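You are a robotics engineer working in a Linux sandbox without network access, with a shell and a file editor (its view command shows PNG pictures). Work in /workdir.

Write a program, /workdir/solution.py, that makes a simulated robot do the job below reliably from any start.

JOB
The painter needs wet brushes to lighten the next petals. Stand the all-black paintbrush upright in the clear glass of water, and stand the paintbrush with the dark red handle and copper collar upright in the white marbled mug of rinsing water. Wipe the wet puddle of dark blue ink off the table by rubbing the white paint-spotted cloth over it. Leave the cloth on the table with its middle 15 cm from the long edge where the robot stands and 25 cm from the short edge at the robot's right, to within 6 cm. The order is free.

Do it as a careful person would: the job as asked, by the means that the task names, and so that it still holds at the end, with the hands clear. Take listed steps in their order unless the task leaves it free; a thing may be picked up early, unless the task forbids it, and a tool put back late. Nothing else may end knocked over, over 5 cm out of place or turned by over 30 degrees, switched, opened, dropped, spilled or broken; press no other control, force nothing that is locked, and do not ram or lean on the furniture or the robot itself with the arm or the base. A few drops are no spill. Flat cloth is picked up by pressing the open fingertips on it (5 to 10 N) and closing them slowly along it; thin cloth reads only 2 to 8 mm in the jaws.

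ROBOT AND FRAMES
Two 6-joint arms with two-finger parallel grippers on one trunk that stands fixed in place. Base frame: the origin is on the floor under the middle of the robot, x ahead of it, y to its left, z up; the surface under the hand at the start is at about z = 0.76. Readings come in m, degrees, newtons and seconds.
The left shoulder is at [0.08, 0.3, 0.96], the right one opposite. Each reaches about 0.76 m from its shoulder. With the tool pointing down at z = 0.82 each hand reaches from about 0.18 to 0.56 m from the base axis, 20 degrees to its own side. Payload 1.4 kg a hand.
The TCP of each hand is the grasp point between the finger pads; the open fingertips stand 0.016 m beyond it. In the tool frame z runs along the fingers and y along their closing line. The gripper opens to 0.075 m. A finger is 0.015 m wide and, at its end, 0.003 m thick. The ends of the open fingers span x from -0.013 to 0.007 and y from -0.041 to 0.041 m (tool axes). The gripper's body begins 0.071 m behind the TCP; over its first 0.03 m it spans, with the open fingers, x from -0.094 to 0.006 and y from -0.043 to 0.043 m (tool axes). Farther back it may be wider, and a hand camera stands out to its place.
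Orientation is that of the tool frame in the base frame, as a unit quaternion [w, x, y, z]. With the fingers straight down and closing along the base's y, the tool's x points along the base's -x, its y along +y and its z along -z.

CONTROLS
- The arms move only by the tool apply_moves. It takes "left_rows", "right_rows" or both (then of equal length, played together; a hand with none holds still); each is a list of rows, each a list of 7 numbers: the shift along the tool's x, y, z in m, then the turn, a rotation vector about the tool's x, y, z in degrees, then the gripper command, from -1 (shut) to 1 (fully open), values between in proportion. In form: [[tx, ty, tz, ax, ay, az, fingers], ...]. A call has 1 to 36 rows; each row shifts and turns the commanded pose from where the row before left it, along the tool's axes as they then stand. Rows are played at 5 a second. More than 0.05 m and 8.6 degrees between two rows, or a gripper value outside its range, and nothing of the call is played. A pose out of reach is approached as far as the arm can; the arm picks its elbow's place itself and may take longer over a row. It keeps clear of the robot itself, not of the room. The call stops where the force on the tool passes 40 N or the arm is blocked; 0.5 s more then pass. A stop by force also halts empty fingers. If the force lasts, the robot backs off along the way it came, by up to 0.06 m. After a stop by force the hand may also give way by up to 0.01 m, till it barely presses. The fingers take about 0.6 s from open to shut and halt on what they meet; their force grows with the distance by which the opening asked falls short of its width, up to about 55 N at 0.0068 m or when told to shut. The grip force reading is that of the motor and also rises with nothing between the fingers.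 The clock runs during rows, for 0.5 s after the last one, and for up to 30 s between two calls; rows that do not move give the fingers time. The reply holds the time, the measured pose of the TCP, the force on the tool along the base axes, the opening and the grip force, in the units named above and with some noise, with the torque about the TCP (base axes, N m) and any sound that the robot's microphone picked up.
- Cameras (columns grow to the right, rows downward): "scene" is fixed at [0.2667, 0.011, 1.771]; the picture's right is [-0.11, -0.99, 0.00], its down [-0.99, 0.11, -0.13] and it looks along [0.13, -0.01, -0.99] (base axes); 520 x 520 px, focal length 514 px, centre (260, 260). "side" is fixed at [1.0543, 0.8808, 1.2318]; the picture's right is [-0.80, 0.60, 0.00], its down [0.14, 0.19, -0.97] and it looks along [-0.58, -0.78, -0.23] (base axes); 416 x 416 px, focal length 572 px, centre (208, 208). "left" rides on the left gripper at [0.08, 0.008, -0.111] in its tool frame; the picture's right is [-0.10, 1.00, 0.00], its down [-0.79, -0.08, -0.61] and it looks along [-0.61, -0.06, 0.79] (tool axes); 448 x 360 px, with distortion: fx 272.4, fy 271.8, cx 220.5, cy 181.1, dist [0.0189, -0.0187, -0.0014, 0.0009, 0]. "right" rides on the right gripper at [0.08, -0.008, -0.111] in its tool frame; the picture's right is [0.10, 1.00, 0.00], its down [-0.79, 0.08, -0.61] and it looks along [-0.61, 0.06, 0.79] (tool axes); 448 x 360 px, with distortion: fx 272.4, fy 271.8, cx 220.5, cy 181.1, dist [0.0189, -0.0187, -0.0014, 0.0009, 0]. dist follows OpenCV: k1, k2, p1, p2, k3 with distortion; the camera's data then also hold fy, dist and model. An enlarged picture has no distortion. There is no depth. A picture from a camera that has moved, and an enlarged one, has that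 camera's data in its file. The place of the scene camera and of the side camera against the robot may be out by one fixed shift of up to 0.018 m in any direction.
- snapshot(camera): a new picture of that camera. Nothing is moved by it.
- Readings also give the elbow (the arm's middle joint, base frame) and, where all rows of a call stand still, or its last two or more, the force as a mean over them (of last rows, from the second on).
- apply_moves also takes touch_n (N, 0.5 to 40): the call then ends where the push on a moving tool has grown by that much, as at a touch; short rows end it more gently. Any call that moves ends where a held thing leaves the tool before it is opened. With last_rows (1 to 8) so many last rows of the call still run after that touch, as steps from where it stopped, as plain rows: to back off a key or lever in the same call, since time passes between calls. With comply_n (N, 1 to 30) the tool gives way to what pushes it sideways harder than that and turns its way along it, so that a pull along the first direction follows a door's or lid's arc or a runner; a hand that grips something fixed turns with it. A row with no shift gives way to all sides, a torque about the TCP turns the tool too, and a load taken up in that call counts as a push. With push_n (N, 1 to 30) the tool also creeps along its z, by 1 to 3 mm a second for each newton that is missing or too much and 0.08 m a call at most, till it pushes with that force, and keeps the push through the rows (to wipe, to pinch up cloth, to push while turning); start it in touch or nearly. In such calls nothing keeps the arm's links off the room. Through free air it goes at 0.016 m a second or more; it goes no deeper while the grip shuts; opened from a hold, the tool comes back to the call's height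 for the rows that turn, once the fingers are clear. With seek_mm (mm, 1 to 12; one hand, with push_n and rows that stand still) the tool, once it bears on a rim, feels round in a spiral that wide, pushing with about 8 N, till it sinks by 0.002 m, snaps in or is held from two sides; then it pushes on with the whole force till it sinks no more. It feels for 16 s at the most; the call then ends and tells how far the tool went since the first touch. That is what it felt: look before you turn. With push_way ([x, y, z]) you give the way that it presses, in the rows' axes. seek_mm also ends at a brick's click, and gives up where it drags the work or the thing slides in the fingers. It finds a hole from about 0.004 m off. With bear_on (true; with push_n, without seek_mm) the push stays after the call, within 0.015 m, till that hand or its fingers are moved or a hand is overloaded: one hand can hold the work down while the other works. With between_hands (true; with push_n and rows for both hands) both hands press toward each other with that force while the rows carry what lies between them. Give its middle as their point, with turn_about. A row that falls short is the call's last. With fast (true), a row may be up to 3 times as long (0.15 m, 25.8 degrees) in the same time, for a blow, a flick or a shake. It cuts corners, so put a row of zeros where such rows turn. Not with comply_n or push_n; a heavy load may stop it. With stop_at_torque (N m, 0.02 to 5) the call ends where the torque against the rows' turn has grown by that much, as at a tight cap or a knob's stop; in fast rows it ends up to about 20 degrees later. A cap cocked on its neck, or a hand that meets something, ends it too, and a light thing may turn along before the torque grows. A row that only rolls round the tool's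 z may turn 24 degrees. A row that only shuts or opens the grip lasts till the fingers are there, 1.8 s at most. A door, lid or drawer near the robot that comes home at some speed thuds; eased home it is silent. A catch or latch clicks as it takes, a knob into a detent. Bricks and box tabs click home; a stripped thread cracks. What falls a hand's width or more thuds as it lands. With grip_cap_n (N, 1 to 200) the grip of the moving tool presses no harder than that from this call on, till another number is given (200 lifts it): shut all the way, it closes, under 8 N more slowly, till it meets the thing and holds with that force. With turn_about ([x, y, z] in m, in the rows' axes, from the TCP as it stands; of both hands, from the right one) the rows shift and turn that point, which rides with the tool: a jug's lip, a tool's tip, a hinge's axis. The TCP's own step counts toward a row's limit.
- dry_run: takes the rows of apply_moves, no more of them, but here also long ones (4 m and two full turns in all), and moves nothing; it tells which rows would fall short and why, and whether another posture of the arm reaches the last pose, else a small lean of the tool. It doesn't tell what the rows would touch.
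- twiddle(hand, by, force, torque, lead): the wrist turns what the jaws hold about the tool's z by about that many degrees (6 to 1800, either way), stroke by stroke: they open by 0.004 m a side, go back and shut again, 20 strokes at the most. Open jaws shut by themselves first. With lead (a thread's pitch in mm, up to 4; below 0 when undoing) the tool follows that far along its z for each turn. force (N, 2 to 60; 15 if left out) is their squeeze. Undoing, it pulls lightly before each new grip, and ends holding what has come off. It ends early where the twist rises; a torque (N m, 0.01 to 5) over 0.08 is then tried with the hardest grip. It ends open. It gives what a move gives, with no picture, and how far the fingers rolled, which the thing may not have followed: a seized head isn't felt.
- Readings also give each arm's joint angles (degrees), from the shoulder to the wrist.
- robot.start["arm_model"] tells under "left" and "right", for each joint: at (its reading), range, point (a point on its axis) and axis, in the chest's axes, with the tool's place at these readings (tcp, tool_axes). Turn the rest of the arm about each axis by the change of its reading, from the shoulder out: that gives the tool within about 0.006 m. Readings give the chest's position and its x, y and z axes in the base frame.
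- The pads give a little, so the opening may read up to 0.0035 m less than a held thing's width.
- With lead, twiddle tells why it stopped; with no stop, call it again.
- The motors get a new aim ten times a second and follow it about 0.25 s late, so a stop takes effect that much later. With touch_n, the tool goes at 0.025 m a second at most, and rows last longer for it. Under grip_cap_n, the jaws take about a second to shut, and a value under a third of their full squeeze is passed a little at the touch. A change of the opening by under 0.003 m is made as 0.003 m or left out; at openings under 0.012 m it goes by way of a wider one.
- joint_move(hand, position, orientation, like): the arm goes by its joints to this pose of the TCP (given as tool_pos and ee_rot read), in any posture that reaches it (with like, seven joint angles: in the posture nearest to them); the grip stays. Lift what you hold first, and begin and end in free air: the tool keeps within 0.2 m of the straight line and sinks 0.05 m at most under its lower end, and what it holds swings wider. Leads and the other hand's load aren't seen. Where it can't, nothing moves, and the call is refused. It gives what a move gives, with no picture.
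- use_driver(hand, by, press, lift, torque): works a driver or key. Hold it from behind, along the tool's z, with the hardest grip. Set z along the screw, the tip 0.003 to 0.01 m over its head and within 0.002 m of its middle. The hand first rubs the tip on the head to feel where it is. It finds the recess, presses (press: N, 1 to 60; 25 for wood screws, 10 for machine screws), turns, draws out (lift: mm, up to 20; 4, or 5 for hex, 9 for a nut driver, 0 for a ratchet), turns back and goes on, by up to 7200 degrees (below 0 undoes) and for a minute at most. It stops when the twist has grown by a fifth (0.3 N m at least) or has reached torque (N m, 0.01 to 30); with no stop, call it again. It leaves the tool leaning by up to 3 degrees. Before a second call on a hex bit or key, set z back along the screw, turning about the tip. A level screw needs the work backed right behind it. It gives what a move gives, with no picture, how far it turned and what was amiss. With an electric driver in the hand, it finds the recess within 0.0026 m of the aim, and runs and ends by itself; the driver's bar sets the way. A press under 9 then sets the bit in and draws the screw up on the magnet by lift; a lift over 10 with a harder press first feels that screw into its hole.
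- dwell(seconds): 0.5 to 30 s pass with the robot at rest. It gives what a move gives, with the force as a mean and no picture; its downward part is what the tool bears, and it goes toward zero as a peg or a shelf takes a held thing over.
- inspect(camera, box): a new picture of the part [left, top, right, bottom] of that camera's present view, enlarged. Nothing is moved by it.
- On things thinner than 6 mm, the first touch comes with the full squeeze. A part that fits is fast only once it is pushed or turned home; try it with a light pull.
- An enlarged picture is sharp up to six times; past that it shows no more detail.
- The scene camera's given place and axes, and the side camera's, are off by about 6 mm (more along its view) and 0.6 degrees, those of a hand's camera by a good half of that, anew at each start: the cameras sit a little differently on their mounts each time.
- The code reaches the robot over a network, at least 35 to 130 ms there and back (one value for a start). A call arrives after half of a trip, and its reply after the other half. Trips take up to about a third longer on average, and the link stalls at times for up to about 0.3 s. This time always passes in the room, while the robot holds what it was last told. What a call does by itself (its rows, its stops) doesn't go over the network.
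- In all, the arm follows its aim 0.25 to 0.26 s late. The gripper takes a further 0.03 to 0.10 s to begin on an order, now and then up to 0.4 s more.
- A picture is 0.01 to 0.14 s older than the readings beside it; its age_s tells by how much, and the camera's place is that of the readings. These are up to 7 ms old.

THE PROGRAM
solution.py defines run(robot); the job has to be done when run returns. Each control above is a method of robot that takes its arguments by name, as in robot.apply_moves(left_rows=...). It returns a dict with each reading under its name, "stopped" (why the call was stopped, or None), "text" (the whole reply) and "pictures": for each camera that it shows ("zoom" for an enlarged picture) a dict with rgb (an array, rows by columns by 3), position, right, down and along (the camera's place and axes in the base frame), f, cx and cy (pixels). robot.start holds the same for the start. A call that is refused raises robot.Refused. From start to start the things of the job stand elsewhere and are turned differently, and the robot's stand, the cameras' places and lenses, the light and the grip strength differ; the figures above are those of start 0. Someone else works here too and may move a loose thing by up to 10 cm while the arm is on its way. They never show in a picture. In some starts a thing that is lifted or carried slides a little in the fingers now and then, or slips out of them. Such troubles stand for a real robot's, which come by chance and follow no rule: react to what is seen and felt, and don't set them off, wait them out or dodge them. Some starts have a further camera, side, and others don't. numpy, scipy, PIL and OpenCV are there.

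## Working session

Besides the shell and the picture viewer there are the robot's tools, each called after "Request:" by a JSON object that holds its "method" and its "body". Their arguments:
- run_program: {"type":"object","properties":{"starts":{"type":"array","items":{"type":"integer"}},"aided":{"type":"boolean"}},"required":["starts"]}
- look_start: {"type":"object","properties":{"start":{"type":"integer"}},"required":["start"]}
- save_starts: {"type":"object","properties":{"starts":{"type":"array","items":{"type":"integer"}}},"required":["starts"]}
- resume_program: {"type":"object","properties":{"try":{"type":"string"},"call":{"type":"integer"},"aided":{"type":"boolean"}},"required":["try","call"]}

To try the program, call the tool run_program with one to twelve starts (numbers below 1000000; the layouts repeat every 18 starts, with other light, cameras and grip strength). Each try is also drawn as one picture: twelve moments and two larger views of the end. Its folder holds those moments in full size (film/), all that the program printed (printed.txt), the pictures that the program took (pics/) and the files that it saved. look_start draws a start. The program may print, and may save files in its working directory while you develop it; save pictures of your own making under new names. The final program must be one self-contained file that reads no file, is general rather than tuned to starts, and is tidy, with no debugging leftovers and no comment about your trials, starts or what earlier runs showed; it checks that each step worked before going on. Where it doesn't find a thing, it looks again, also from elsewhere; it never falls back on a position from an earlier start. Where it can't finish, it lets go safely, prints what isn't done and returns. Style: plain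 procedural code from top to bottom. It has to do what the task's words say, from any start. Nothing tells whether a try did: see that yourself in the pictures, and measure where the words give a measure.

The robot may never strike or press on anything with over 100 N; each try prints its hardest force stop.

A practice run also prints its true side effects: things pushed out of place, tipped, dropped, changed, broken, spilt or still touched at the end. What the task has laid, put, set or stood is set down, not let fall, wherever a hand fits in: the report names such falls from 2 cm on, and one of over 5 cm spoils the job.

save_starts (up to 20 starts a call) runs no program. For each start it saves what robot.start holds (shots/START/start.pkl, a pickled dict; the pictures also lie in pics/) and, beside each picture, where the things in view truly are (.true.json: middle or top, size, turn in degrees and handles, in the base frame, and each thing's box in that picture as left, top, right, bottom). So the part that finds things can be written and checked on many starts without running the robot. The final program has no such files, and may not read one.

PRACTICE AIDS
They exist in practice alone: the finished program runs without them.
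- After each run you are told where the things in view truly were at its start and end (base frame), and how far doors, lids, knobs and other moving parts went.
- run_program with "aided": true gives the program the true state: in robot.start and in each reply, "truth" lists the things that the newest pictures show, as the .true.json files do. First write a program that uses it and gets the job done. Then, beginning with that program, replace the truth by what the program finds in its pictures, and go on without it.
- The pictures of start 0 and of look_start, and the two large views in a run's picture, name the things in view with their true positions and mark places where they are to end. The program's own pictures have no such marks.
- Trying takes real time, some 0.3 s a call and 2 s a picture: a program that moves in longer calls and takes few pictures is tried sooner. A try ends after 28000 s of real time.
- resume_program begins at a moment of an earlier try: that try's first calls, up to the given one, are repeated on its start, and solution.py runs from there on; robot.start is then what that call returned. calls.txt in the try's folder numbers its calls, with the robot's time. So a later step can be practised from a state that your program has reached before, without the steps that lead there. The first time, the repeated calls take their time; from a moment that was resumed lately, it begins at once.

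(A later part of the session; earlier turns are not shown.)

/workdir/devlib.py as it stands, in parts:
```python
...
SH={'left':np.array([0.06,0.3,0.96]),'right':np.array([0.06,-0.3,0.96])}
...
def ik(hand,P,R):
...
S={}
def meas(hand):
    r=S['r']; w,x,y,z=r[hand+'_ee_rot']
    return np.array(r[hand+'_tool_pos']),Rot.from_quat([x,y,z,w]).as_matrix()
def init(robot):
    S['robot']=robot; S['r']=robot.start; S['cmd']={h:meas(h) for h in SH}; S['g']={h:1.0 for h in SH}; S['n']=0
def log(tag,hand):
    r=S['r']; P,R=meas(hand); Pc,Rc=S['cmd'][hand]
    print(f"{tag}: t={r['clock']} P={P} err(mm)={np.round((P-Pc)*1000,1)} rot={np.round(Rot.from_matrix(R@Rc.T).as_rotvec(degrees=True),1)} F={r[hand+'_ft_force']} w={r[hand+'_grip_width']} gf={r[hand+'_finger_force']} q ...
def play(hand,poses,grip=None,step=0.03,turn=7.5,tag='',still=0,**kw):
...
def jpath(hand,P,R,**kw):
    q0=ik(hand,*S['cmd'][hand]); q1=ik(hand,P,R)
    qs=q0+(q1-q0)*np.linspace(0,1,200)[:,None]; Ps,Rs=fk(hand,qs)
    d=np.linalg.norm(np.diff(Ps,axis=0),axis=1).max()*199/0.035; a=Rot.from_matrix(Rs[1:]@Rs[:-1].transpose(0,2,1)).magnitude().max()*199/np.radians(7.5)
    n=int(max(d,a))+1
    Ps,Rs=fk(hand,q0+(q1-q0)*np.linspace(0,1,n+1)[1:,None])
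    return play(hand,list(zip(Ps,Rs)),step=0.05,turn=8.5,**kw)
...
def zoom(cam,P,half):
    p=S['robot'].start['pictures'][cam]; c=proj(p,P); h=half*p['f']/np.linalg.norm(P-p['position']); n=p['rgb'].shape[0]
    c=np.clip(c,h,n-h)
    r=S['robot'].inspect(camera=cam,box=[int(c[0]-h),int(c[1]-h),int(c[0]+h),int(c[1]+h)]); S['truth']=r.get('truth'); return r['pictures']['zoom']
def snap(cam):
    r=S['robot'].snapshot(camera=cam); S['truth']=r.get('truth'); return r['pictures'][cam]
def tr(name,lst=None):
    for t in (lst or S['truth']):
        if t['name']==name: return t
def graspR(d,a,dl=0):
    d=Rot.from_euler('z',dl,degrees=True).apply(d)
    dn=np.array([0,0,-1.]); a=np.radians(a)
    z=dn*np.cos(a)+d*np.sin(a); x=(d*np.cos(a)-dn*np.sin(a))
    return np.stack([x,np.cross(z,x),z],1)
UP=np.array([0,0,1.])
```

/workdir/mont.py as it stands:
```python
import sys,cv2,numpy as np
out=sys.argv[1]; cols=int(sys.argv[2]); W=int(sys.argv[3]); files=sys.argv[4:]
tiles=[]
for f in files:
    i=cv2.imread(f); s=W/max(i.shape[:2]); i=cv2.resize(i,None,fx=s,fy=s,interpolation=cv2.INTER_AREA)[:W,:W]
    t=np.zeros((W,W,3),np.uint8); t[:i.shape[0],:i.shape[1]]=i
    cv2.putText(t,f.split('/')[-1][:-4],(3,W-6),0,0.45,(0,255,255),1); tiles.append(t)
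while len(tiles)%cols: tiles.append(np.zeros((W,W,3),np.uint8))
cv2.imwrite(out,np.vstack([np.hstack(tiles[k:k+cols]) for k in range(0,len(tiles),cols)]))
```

View /workdir/tmp/a.png

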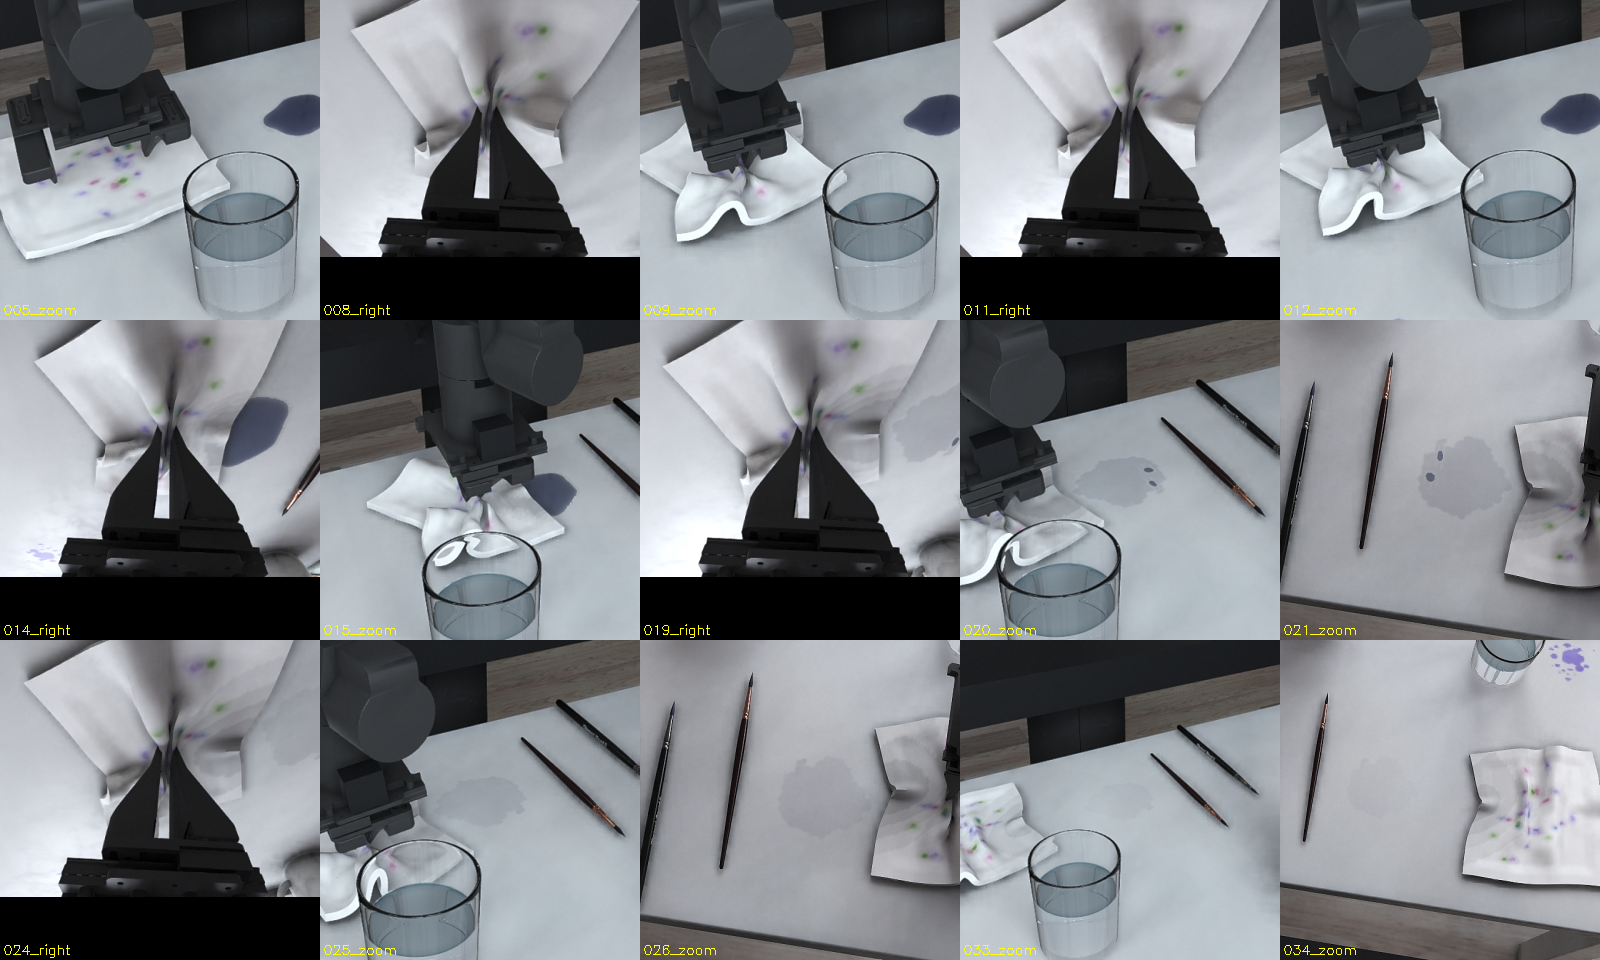

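```bash
cd /workdir; cat >> devlib.py <<'E'
def sync(hand,P,R):
    q=ik(hand,P,R); r=S['robot'].joint_move(hand=hand,position=list(map(float,P)),orientation=[float(v) for v in np.roll(Rot.from_matrix(R).as_quat(),1)],like=[float(v) for v in np.insert(q,2,0)])
    S['r']=r; S['cmd'][hand]=(P,R); log('sync',hand)
def settle(hand,P,R,n=2,tag='settle'):
    for k in range(n):
        e=P-meas(hand)[0]
        if np.linalg.norm(e)<0.0015: break
        play(hand,[(S['cmd'][hand][0]+e,R)],tag=tag,still=1)
E
cat > exp3.py <<'E'
def run(robot):
    init(robot); T=robot.start['truth']; h='right'
    var=int(robot.start['pictures']['scene']['f']*10)%2
    for b,c,L,a,zb,lean in(('dark red round brush','marbled mug',0.177,12,0.768,15),('black round brush','water glass',0.21,12,0.775,18)):
        snap('scene'); T=S['truth']+T
        t=tr(b,T); end=np.array(t['centre'])-[t['size'][2]/2,0,0]
        G=end+[0.05,0,0]
        for dl in range(0,-30,-1):
            R=graspR(np.array([1.,0,0]),a,dl); P=G-R@np.array([-0.003,0,0.0125])
            if ik(h,P,R)[5]>-113: break
        print('dl',dl)
        play(h,[(S['cmd'][h][0]+0.05*UP,S['cmd'][h][1])],tag='up')
        jpath(h,P-0.1*R[:,2],R,grip=0.0,tag='above')
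        play(h,[(P-0.025*R[:,2],R)],tag='near')
        snap(h)
        play(h,[],still=14,push_n=3,tag='push')
        snap(h); print(tr(b))
        play(h,[],grip=-1,still=8,tag='close',grip_cap_n=6)
        snap(h); print(tr(b))
        play(h,[],grip=-1,still=3,tag='firm',grip_cap_n=30)
        play(h,[(S['cmd'][h][0]+0.10*UP,R)],tag='lift')
        snap(h); print(tr(b))
        sync(h,P+0.14*UP,R)
        cc=np.array(tr(c,T)['centre'])
        if 'mug' in c: y=np.radians(tr(c,T)['yaw']); cc[:2]-=0.016*np.array([np.cos(y),np.sin(y)])
        az=np.arctan2(*(cc-SH[h])[1::-1])
        Ri=Rot.from_euler('z',az).as_matrix()@Rot.from_euler('x' if var else 'y',lean,degrees=True).as_matrix()@Rot.from_euler('y',a,degrees=True).as_matrix()@np.array([[0,0,-1],[0,1,0],[1,0,0]]).T
        dt=np.array([np.cos(np.radians(a)),0,np.sin(np.radians(a))])
        tipt=R.T@(G-P)+(L-0.05)*dt; ct=R.T@(G-P)+(t['size'][2]/2-0.05)*dt
        Pi=np.array([cc[0],cc[1],0.885])-Ri@tipt
        print('var',var,'q',ik(h,Pi,Ri),'axis',Ri@dt)
        jpath(h,Pi+0.05*UP,Ri,tag='over')
        play(h,[(Pi,Ri)],tag='hover')
        zoom('scene',cc+0.08*UP,0.15); print(tr(b)); Pm,Rm=meas(h); off=np.array(tr(b)['centre'])-(Pm+Rm@ct); print('off',off)
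        Pe=Pi-off+(zb+0.002-0.885)*UP
        settle(h,Pi-off,Ri)
        play(h,[(S['cmd'][h][0]+(zb+0.012-0.885)*UP,Ri)],tag='insert',step=0.012)
        settle(h,Pe,Ri)
        zoom('scene',cc+0.05*UP,0.12); print(tr(b)); print(tr('brush tuft'))
        for g in(-0.55,-0.3,0,0.5): play(h,[],grip=g,still=1,tag='open')
        zoom('scene',cc+0.05*UP,0.12); print(tr(b))
        play(h,[(S['cmd'][h][0]-0.06*Ri[:,2],Ri),(S['cmd'][h][0]-0.1*Ri[:,2]+0.12*UP,Ri)],tag='back')
        robot.dwell(seconds=10)
        zoom('scene',cc+0.05*UP,0.12); print('FINAL',cc,tr(b))
E
cat devlib.py exp3.py > solution.py
```

```text
(no output)
```

Request:
{"method": "run_program", "body": {"starts": [0,1], "aided": true}}

```text
start 0: the program ran to its end; ended at 96 s after 59 calls; force stops 0; side effects: none; picture: runs/005_start0/film.png
truly, at the start (base frame, m): black round brush middle [0.326, 0.07, 0.764], turned -90.0 degrees; water glass middle [0.592, -0.152, 0.806], turned -117.0 degrees; dark red round brush middle [0.371, 0.0, 0.764], turned -90.0 degrees; marbled mug middle [0.533, 0.047, 0.807], turned -2.0 degrees; blotting cloth middle [0.363, -0.272, 0.763], its own corners [[0.271, -0.193, 0.763], [0.284, -0.36, 0.763], [0.45, -0.349, 0.766], [0.438, -0.183, 0.763]], 100% lying open; white table top [0.725, 0.25, 0.76], turned -90.0 degrees; sap green paint pan middle [0.558, 0.276, 0.766], turned -101.0 degrees; burnt sienna paint pan middle [0.551, 0.238, 0.766], turned -101.0 degrees; turquoise paint pan middle [0.566, 0.314, 0.766], turned -101.0 degrees; blue grey paint pan middle [0.544, 0.2, 0.766], turned -101.0 degrees; ultramarine paint pan middle [0.573, 0.351, 0.766], turned -101.0 degrees; folding palette middle [0.574, 0.253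, 0.766], turned -101.0 degrees; lamp black paint pan middle [0.537, 0.162, 0.766], turned -101.0 degrees; orange paint pan middle [0.597, 0.269, 0.766], turned -101.0 degrees; scarlet paint pan middle [0.59, 0.231, 0.766], turned -101.0 degrees; yellow ochre paint pan middle [0.604, 0.306, 0.766], turned -101.0 degrees
truly, at the end (base frame, m): black round brush middle [0.595, -0.188, 0.859], turned 112.0 degrees; water glass middle [0.592, -0.152, 0.806], turned -117.0 degrees; dark red round brush middle [0.535, 0.026, 0.853], turned 106.0 degrees; marbled mug middle [0.533, 0.047, 0.807], turned -2.0 degrees; blotting cloth middle [0.363, -0.272, 0.763], its own corners [[0.271, -0.193, 0.763], [0.284, -0.36, 0.763], [0.45, -0.349, 0.766], [0.438, -0.183, 0.763]], 100% lying open; white table top [0.725, 0.25, 0.76], turned -90.0 degrees; sap green paint pan middle [0.558, 0.276, 0.766], turned -101.0 degrees; burnt sienna paint pan middle [0.551, 0.238, 0.766], turned -101.0 degrees; turquoise paint pan middle [0.566, 0.314, 0.766], turned -101.0 degrees; blue grey paint pan middle [0.544, 0.2, 0.766], turned -101.0 degrees; ultramarine paint pan middle [0.573, 0.351, 0.766], turned -101.0 degrees; folding palette middle [0.574, 0.253, 0.766], turned -101.0 degrees; lamp black paint pan middle [0.537, 0.162, 0.766], turned -101.0 degrees; orange paint pan middle [0.597, 0.269, 0.766], turned -101.0 degrees; scarlet paint pan middle [0.59, 0.231, 0.766], turned -101.0 degrees; yellow ochre paint pan middle [0.604, 0.306, 0.766], turned -101.0 degrees
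truly, parts that move: brush tuft turns from 0 (shut) to 75 (open) degrees: -0 at the start, -0.1 to 19.4 on the way, 19.4 at the end; brush tuft turns from 0 (shut) to 75 (open) degrees: -0.1 at the start, -0.1 to -0.1 on the way, -0.1 at the end; brush tuft turns from 0 (shut) to 75 (open) degrees: -0 at the start, -0 to -0 on the way, -0 at the end; brush tuft turns from 0 (shut) to 75 (open) degrees: 41.9 at the start, 41.9 to 41.9 on the way, 41.9 at the end; brush tuft turns from 0 (shut) to 75 (open) degrees: 48.8 at the start, 48.8 to 48.8 on the way, 48.8 at the end
.0, 110.5, -22.5, 76.2, 15.1] stop=None []
{'name': 'black round brush', 'centre': [0.595, -0.182, 1.003], 'size': [0.009, 0.009, 0.188], 'yaw': 110.0, 'tilt': 159, 'foot_top_z': [0.914, 1.093]}
off [-0.0053  0.0031  0.0019]
settle: t=74.9 P=[ 0.5963 -0.2071  1.0284] err(mm)=[-3.5  0.7 -0.7] rot=[-0.3  0.3 -0.1] F=[-3.2, 0.0, 1.4] w=0.0078 gf=25.8 q=[4.3, 15.5, 0.0, 110.5, -23.7, 75.5, 15.1] stop=None []
settle: t=75.8 P=[ 0.5983 -0.2069  1.0334] err(mm)=[-3.4 -0.1 -2.3] rot=[-0.4 -0.1 -0.2] F=[-3.8, 0.2, -1.1] w=0.0078 gf=25.9 q=[4.2, 15.5, 0.0, 109.6, -23.3, 75.5, 15.1] stop=None []
insert: t=78.2 P=[ 0.6027 -0.2061  0.942 ] err(mm)=[1.  0.7 4.3] rot=[-0.2 -0.4 -0. ] F=[-0.4, 0.7, 2.1] w=0.0078 gf=25.9 q=[4.3, 26.8, 0.0, 118.0, -43.3, 75.5, 15.1] stop=None []
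settle: t=79.1 P=[ 0.5978 -0.2059  0.926 ] err(mm)=[0.6 0.9 3.3] rot=[-0.3 -0.2 -0.1] F=[0.1, 0.0, 0.9] w=0.0078 gf=25.5 q=[4.4, 28.4, 0.0, 120.1, -46.8, 75.5, 15.1] stop=None []
{'name': 'black round brush', 'centre': [0.601, -0.187, 0.887], 'size': [0.009, 0.009, 0.188], 'yaw': 111.0, 'tilt': 158, 'foot_top_z': [0.798, 0.977]}
{'name': 'brush tuft', 'centre': [0.593, -0.151, 0.795], 'moves': 'turns', 'axis': [0.94, 0.35, 0.04], 'pivot': [0.593, -0.153, 0.8], 'now': -0.1, 'shut_open': [0.0, 75.0]}
open: t=80.1 P=[ 0.598  -0.2053  0.9271] err(mm)=[0.8 1.5 4.4] rot=[-0.1 -0.6 -0.1] F=[-0.9, 0.1, 0.6] w=0.0168 gf=0.0 q=[4.5, 28.4, 0.0, 120.2, -47.4, 75.5, 15.2] stop=None []
open: t=81.1 P=[ 0.598  -0.2053  0.9271] err(mm)=[0.8 1.5 4.4] rot=[-0.1 -0.6 -0.1] F=[-0.6, 0.0, 1.7] w=0.0259 gf=0.0 q=[4.4, 28.4, 0.0, 120.2, -47.4, 75.5, 15.2] stop=None []
open: t=82.0 P=[ 0.598  -0.2054  0.9271] err(mm)=[0.8 1.4 4.4] rot=[-0.1 -0.6 -0.1] F=[-0.4, 0.2, 1.2] w=0.0379 gf=0.0 q=[4.4, 28.4, 0.0, 120.2, -47.4, 75.5, 15.2] stop=None []
open: t=83.0 P=[ 0.598  -0.2054  0.9271] err(mm)=[0.8 1.4 4.4] rot=[-0.1 -0.6 -0.1] F=[-0.7, -0.4, 1.0] w=0.0559 gf=0.1 q=[4.4, 28.4, 0.0, 120.2, -47.4, 75.5, 15.2] stop=None []
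{'name': 'black round brush', 'centre': [0.602, -0.183, 0.861], 'size': [0.009, 0.009, 0.188], 'yaw': 111.0, 'tilt': 147, 'foot_top_z': [0.779, 0.942]}
back: t=85.0 P=[ 0.505  -0.2389  1.0547] err(mm)=[ 0.3  0.3 -7.8] rot=[ 0.3  0.7 -0.2] F=[-0.6, 1.4, -4.3] w=0.0559 gf=0.2 q=[-0.5, -6.2, 0.0, 127.5, -18.7, 70.8, 14.6] stop=None []
FINAL [ 0.592 -0.152  0.806] {'name': 'black round brush', 'centre': [0.595, -0.188, 0.859], 'size': [0.009, 0.009, 0.188], 'yaw': 112.0, 'tilt': 141, 'foot_top_z': [0.783, 0.935]}

start 1: the program ran to its end; ended at 97 s after 59 calls; force stops 0; side effects: none; picture: runs/005_start1/film.png
truly, at the start (base frame, m): black round brush middle [0.326, 0.07, 0.764], turned -90.0 degrees; water glass middle [0.552, -0.212, 0.806], turned -65.0 degrees; dark red round brush middle [0.371, 0.0, 0.764], turned -90.0 degrees; marbled mug middle [0.604, 0.023, 0.807], turned -80.0 degrees; blotting cloth middle [0.363, -0.272, 0.763], its own corners [[0.271, -0.193, 0.763], [0.284, -0.36, 0.763], [0.45, -0.349, 0.766], [0.438, -0.183, 0.763]], 100% lying open; white table top [0.725, 0.25, 0.76], turned -90.0 degrees; sap green paint pan middle [0.558, 0.276, 0.766], turned -101.0 degrees; burnt sienna paint pan middle [0.551, 0.238, 0.766], turned -101.0 degrees; turquoise paint pan middle [0.566, 0.314, 0.766], turned -101.0 degrees; blue grey paint pan middle [0.544, 0.2, 0.766], turned -101.0 degrees; ultramarine paint pan middle [0.573, 0.351, 0.766], turned -101.0 degrees; folding palette middle [0.574, 0.253, 0.766], turned -101.0 degrees; lamp black paint pan middle [0.537, 0.162, 0.766], turned -101.0 degrees; orange paint pan middle [0.597, 0.269, 0.766], turned -101.0 degrees; scarlet paint pan middle [0.59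, 0.231, 0.766], turned -101.0 degrees; yellow ochre paint pan middle [0.604, 0.306, 0.766], turned -101.0 degrees
truly, at the end (base frame, m): black round brush middle [0.568, -0.244, 0.858], turned 53.0 degrees; water glass middle [0.552, -0.212, 0.806], turned -65.0 degrees; dark red round brush middle [0.616, 0.015, 0.853], turned 126.0 degrees; marbled mug middle [0.604, 0.023, 0.807], turned -80.0 degrees; blotting cloth middle [0.363, -0.272, 0.763], its own corners [[0.271, -0.193, 0.763], [0.284, -0.36, 0.763], [0.45, -0.349, 0.766], [0.438, -0.183, 0.763]], 100% lying open; white table top [0.725, 0.25, 0.76], turned -90.0 degrees; sap green paint pan middle [0.558, 0.276, 0.766], turned -101.0 degrees; burnt sienna paint pan middle [0.551, 0.238, 0.766], turned -101.0 degrees; turquoise paint pan middle [0.566, 0.314, 0.766], turned -101.0 degrees; blue grey paint pan middle [0.544, 0.2, 0.766], turned -101.0 degrees; ultramarine paint pan middle [0.573, 0.351, 0.766], turned -101.0 degrees; folding palette middle [0.574, 0.253, 0.766], turned -101.0 degrees; lamp black paint pan middle [0.537, 0.162, 0.766], turned -101.0 degrees; orange paint pan middle [0.597, 0.269, 0.766], turned -101.0 degrees; scarlet paint pan middle [0.59, 0.231, 0.766], turned -101.0 degrees; yellow ochre paint pan middle [0.604, 0.306, 0.766], turned -101.0 degrees
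truly, parts that move: brush tuft turns from 0 (shut) to 75 (open) degrees: -0 at the start, -6.7 to 64.2 on the way, -6.7 at the end
 122.3, -23.6, 74.1, 14.8] stop=None []
{'name': 'black round brush', 'centre': [0.551, -0.245, 0.998], 'size': [0.009, 0.009, 0.188], 'yaw': 103.0, 'tilt': 160, 'foot_top_z': [0.908, 1.088]}
off [-0.0072  0.0016 -0.0018]
settle: t=76.4 P=[ 0.5516 -0.2647  1.0284] err(mm)=[-3.8  0.6 -5.7] rot=[-0.1  1.2  0.2] F=[-4.1, 0.5, -1.0] w=0.008 gf=26.8 q=[-2.6, 5.1, 0.0, 122.2, -24.1, 73.7, 14.7] stop=None []
settle: t=77.4 P=[ 0.5578 -0.2649  1.0432] err(mm)=[-1.2  0.2 -1.2] rot=[-0.2 -0.1  0.3] F=[-3.4, 0.6, -1.2] w=0.008 gf=27.1 q=[-2.6, 5.1, 0.0, 119.8, -23.1, 73.7, 14.7] stop=None []
insert: t=79.7 P=[ 0.5608 -0.2648  0.9507] err(mm)=[1.8 0.3 4.3] rot=[-0.2 -0.3  0.1] F=[0.5, 1.3, 2.8] w=0.008 gf=27.4 q=[-2.5, 17.3, 0.0, 129.8, -45.4, 73.7, 14.7] stop=None []
settle: t=80.7 P=[ 0.5548 -0.264   0.9295] err(mm)=[1.3 0.8 3.2] rot=[-0.2 -0.1  0.3] F=[2.7, -0.4, 0.5] w=0.008 gf=26.7 q=[-2.5, 19.9, 0.0, 132.7, -50.7, 73.8, 14.8] stop=None []
{'name': 'black round brush', 'centre': [0.558, -0.248, 0.887], 'size': [0.009, 0.009, 0.188], 'yaw': 102.0, 'tilt': 160, 'foot_top_z': [0.797, 0.977]}
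{'name': 'brush tuft', 'centre': [0.547, -0.215, 0.794], 'moves': 'turns', 'axis': [0.97, 0.23, -0.03], 'pivot': [0.548, -0.217, 0.799], 'now': -0.1, 'shut_open': [0.0, 75.0]}
open: t=81.7 P=[ 0.555  -0.2644  0.93  ] err(mm)=[1.5 0.4 3.7] rot=[-0.  -0.3  0.2] F=[0.5, 0.3, 2.2] w=0.0167 gf=0.0 q=[-2.5, 19.9, 0.0, 132.7, -51.0, 73.7, 14.9] stop=None []
open: t=82.5 P=[ 0.5555 -0.2641  0.9308] err(mm)=[2.  0.7 4.5] rot=[-0.2 -0.6  0.2] F=[0.8, -0.2, 2.0] w=0.0258 gf=0.1 q=[-2.5, 20.0, 0.0, 132.8, -51.4, 73.8, 14.9] stop=None []
open: t=83.5 P=[ 0.5555 -0.2641  0.9309] err(mm)=[2.  0.7 4.6] rot=[-0.  -0.6  0.2] F=[-0.4, 0.9, 1.8] w=0.0376 gf=0.0 q=[-2.5, 19.9, 0.0, 132.8, -51.4, 73.8, 15.0] stop=None []
open: t=84.5 P=[ 0.5555 -0.2638  0.9309] err(mm)=[2.  1.  4.6] rot=[-0.1 -0.6  0.3] F=[-0.8, 0.4, 2.9] w=0.0559 gf=0.1 q=[-2.5, 20.0, 0.0, 132.8, -51.4, 73.8, 15.0] stop=None []
{'name': 'black round brush', 'centre': [0.568, -0.244, 0.858], 'size': [0.009, 0.009, 0.188], 'yaw': 53.0, 'tilt': 140, 'foot_top_z': [0.782, 0.934]}
back: t=86.5 P=[ 0.4583 -0.2879  1.0597] err(mm)=[-0.   0.4 -6.4] rot=[ 0.2  0.5 -0. ] F=[-0.3, 0.9, -2.3] w=0.0559 gf=0.1 q=[-8.7, -18.1, 0.0, 135.6, -14.7, 67.8, 13.8] stop=None []
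FINAL [ 0.552 -0.212  0.806] {'name': 'black round brush', 'centre': [0.568, -0.244, 0.858], 'size': [0.009, 0.009, 0.188], 'yaw': 53.0, 'tilt': 140, 'foot_top_z': [0.782, 0.934]}
```

```bash
cd /workdir; for r in 005_start0 005_start1; do grep "^{\|^off\|^var\|^dl\|^push\|^close\|^firm\|^FINAL" runs/$r/printed.txt | head -17 | sed "s/'size': \[[^]]*\], //; s/'name': //; s/ q=.*stop/ stop/" | cut -c1-200; echo; done; python3 mont.py tmp/a.png 7 230 $(ls runs/005_start1/pics/*.png | grep -v '/000\|scene')
```

```text
dl -10
push: t=10.7 P=[0.3333 0.003  0.7779] err(mm)=[  5.6   2.2 -23.4] rot=[ 0.6 -0.3 -0.2] F=[-2.1, -0.5, 4.2] w=0.0379 gf=0.2 stop=None []
{'dark red round brush', 'centre': [0.371, 0.0, 0.764], 'yaw': -90.0, 'tilt': 89, 'foot_top_z': [0.759, 0.768]}
close: t=15.1 P=[0.3347 0.0011 0.7775] err(mm)=[  7.    0.3 -23.8] rot=[ 0.2 -0.8 -0.1] F=[-2.3, -0.7, 3.4] w=0.005 gf=8.8 stop=None []
{'dark red round brush', 'centre': [0.375, -0.012, 0.764], 'yaw': -103.0, 'tilt': 89, 'foot_top_z': [0.757, 0.771]}
firm: t=16.3 P=[0.3362 0.0028 0.7774] err(mm)=[  8.5   2.  -23.9] rot=[ 0.6 -1.2 -0.1] F=[-1.2, -1.2, 2.8] w=0.0048 gf=26.9 stop=None []
{'dark red round brush', 'centre': [0.372, -0.018, 0.847], 'yaw': -104.0, 'tilt': 89, 'foot_top_z': [0.841, 0.852]}
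var 1 q [ 29.8608  20.361  109.2689 -27.8512  79.6759  13.1793] axis [-0.1567  0.206  -0.9659]
{'dark red round brush', 'centre': [0.523, 0.034, 0.976], 'yaw': 116.0, 'tilt': 162, 'foot_top_z': [0.89, 1.062]}
off [-0.008   0.0039 -0.0012]
{'dark red round brush', 'centre': [0.533, 0.028, 0.856], 'yaw': 116.0, 'tilt': 162, 'foot_top_z': [0.77, 0.941]}
{'brush tuft', 'centre': [0.426, 0.07, 0.764], 'moves': 'turns', 'axis': [-0.01, 0.0, -1.0], 'pivot': [0.42, 0.07, 0.764], 'now': -0.0, 'shut_open': [0.0, 75.0]}
{'dark red round brush', 'centre': [0.535, 0.026, 0.853], 'yaw': 107.0, 'tilt': 147, 'foot_top_z': [0.775, 0.93]}
FINAL [0.517  0.0476 0.807 ] {'dark red round brush', 'centre': [0.535, 0.026, 0.853], 'yaw': 107.0, 'tilt': 147, 'foot_top_z': [0.776, 0.93]}
dl 0
push: t=59.0 P=[0.2818 0.0725 0.7788] err(mm)=[  4.7   2.5 -22.5] rot=[ 0.8 -0.2 -0.4] F=[-2.2, -2.3, 5.3] w=0.0377 gf=0.1 stop=None []
{'black round brush', 'centre': [0.326, 0.07, 0.764], 'yaw': -90.0, 'tilt': 90, 'foot_top_z': [0.76, 0.769]}

dl -10
push: t=10.8 P=[0.3324 0.0026 0.7826] err(mm)=[  4.7   1.8 -18.7] rot=[ 0.7 -0.2 -0.1] F=[-1.8, -0.5, 6.5] w=0.038 gf=0.7 stop=None []
{'dark red round brush', 'centre': [0.371, 0.0, 0.764], 'yaw': -90.0, 'tilt': 89, 'foot_top_z': [0.759, 0.768]}
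close: t=15.3 P=[0.3339 0.0004 0.7822] err(mm)=[  6.2  -0.4 -19.1] rot=[ 0.1 -0.7 -0. ] F=[-3.8, -2.5, 5.3] w=0.0053 gf=9.3 stop=None []
{'dark red round brush', 'centre': [0.372, -0.019, 0.764], 'yaw': -102.0, 'tilt': 89, 'foot_top_z': [0.758, 0.769]}
firm: t=16.5 P=[0.3339 0.0003 0.7822] err(mm)=[  6.2  -0.5 -19.1] rot=[-0.  -0.7 -0. ] F=[-3.0, -2.6, 4.4] w=0.0049 gf=27.5 stop=None []
{'dark red round brush', 'centre': [0.371, -0.021, 0.844], 'yaw': -102.0, 'tilt': 90, 'foot_top_z': [0.84, 0.848]}
var 1 q [ 25.6494  33.2226  89.855  -21.3341  80.6537  13.386 ] axis [-0.1373  0.2194 -0.9659]
{'dark red round brush', 'centre': [0.606, 0.017, 0.972], 'yaw': 125.0, 'tilt': 164, 'foot_top_z': [0.885, 1.058]}
off [-0.006  -0.0025 -0.0062]
{'dark red round brush', 'centre': [0.614, 0.017, 0.853], 'yaw': 125.0, 'tilt': 164, 'foot_top_z': [0.767, 0.94]}
{'brush tuft', 'centre': [0.426, 0.07, 0.764], 'moves': 'turns', 'axis': [-0.01, 0.0, -1.0], 'pivot': [0.42, 0.07, 0.764], 'now': -0.0, 'shut_open': [0.0, 75.0]}
{'dark red round brush', 'centre': [0.616, 0.015, 0.853], 'yaw': 126.0, 'tilt': 147, 'foot_top_z': [0.776, 0.929]}
FINAL [0.6012 0.0388 0.807 ] {'dark red round brush', 'centre': [0.616, 0.015, 0.853], 'yaw': 126.0, 'tilt': 147, 'foot_top_z': [0.776, 0.929]}
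dl 0
push: t=60.0 P=[0.2813 0.0719 0.7845] err(mm)=[  4.2   1.9 -16.8] rot=[ 0.8 -0.1 -0.3] F=[-3.5, -2.4, 5.5] w=0.038 gf=0.4 stop=None []
{'black round brush', 'centre': [0.326, 0.07, 0.764], 'yaw': -90.0, 'tilt': 90, 'foot_top_z': [0.76, 0.769]}
```

View /workdir/tmp/a.png

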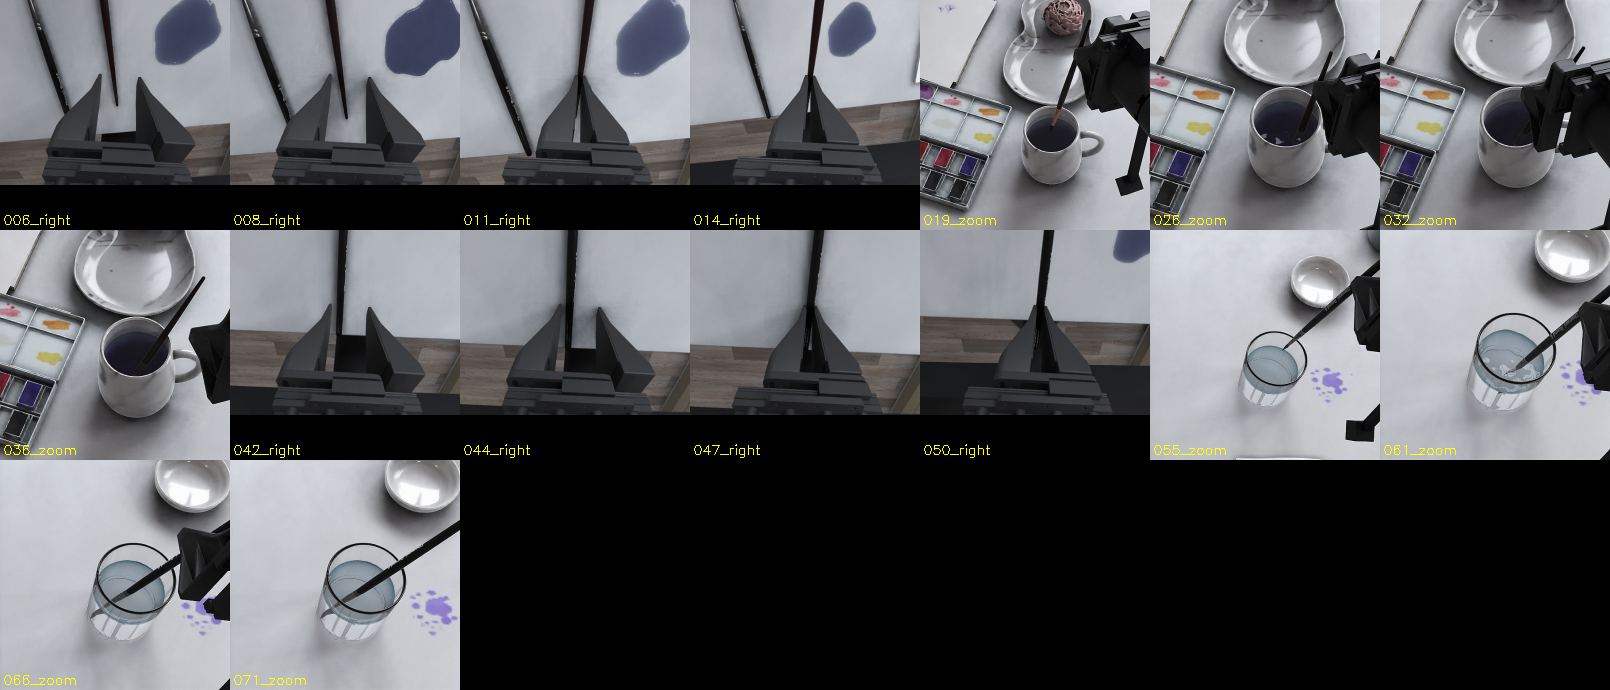

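```bash
cd /workdir; python3 - <<'E'
s=open('exp3.py').read()
a=s.index("        Ri=Rot.from_euler('z',az)")
head=s[:a].replace("var=int(robot.start['pictures']['scene']['f']*10)%2","var={513.5:0,541.5:1}.get(robot.start['pictures']['scene']['f'],2)").replace("snap(h); ","").replace("        snap(h)\n","")
tail='''        lean=(5,9,14)[var]
        Ri=Rot.from_euler('z',az).as_matrix()@Rot.from_euler('x',lean,degrees=True).as_matrix()@Rot.from_euler('y',a,degrees=True).as_matrix()@np.array([[0,0,-1],[0,1,0],[1,0,0]]).T
        dt=np.array([np.cos(np.radians(a)),0,np.sin(np.radians(a))])
        tipt=R.T@(G-P)+(L-0.05)*dt
        def tip():
            snap('scene'); u=tr(b); y,k=np.radians([u['yaw'],u['tilt']]); d=np.array([np.sin(k)*np.cos(y),np.sin(k)*np.sin(y),np.cos(k)])
            p=np.array(u['centre'])+d*(L-t['size'][2]/2); print('TIP',b[:5],np.round((p-[cc[0],cc[1],0.76])*1000),'lean',180-u['tilt'],u['yaw'],'at rim',np.round((p+d*(0.853-p[2])/d[2]-cc)[:2]*1000), 'Fz',S['r'][h+'_ft_force'][2]); return p,d
        Pi=np.array([cc[0],cc[1],0.885])-Ri@tipt
        jpath(h,Pi+0.05*UP,Ri,tag='over')
        play(h,[(Pi,Ri)],tag='hover')
        p,d=tip()
        play(h,[(S['cmd'][h][0]+np.array([cc[0],cc[1],0.80])-p,Ri)],tag='insert',step=0.012)
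        p,d=tip()
        w=-d*[1,1,0]; w/=np.linalg.norm(w); rho=(0.029 if 'mug' in c else 0.0325)-0.087*np.hypot(*d[:2])/-d[2]
        goal=np.array([cc[0],cc[1],0.78])+rho*w
        for k in range(2):
            play(h,[(S['cmd'][h][0]+goal-p,Ri)],tag='side',step=0.008); p,d=tip()
        for k in range(8):
            play(h,[(S['cmd'][h][0]-0.004*UP,Ri)],tag='down'); p0=p; p,d=tip()
            if p[2]<0.766 or (k>2 and p0[2]-p[2]<0.0012): break
        for g in(-0.55,-0.3,0): play(h,[],grip=g,still=1,tag='open')
        print('open'); tip()
        play(h,[(S['cmd'][h][0]-0.06*Ri[:,2],Ri),(S['cmd'][h][0]-0.1*Ri[:,2]+0.12*UP,Ri)],tag='back')
        tip(); robot.dwell(seconds=20); tip()
    b='dark red round brush'; print('TIP',tr(b))
'''
open('exp4.py','w').write(head+tail)
E
sed -i 's/^    print(f"{tag}: t=/    S.get("quiet") or print(f"{tag}: t=/' devlib.py; sed -i "s/init(robot); T/init(robot); S['quiet']=True; T/; s/print(tr(b))/pass/" exp4.py; cat devlib.py exp4.py > solution.py
```

```text
(no output)
```

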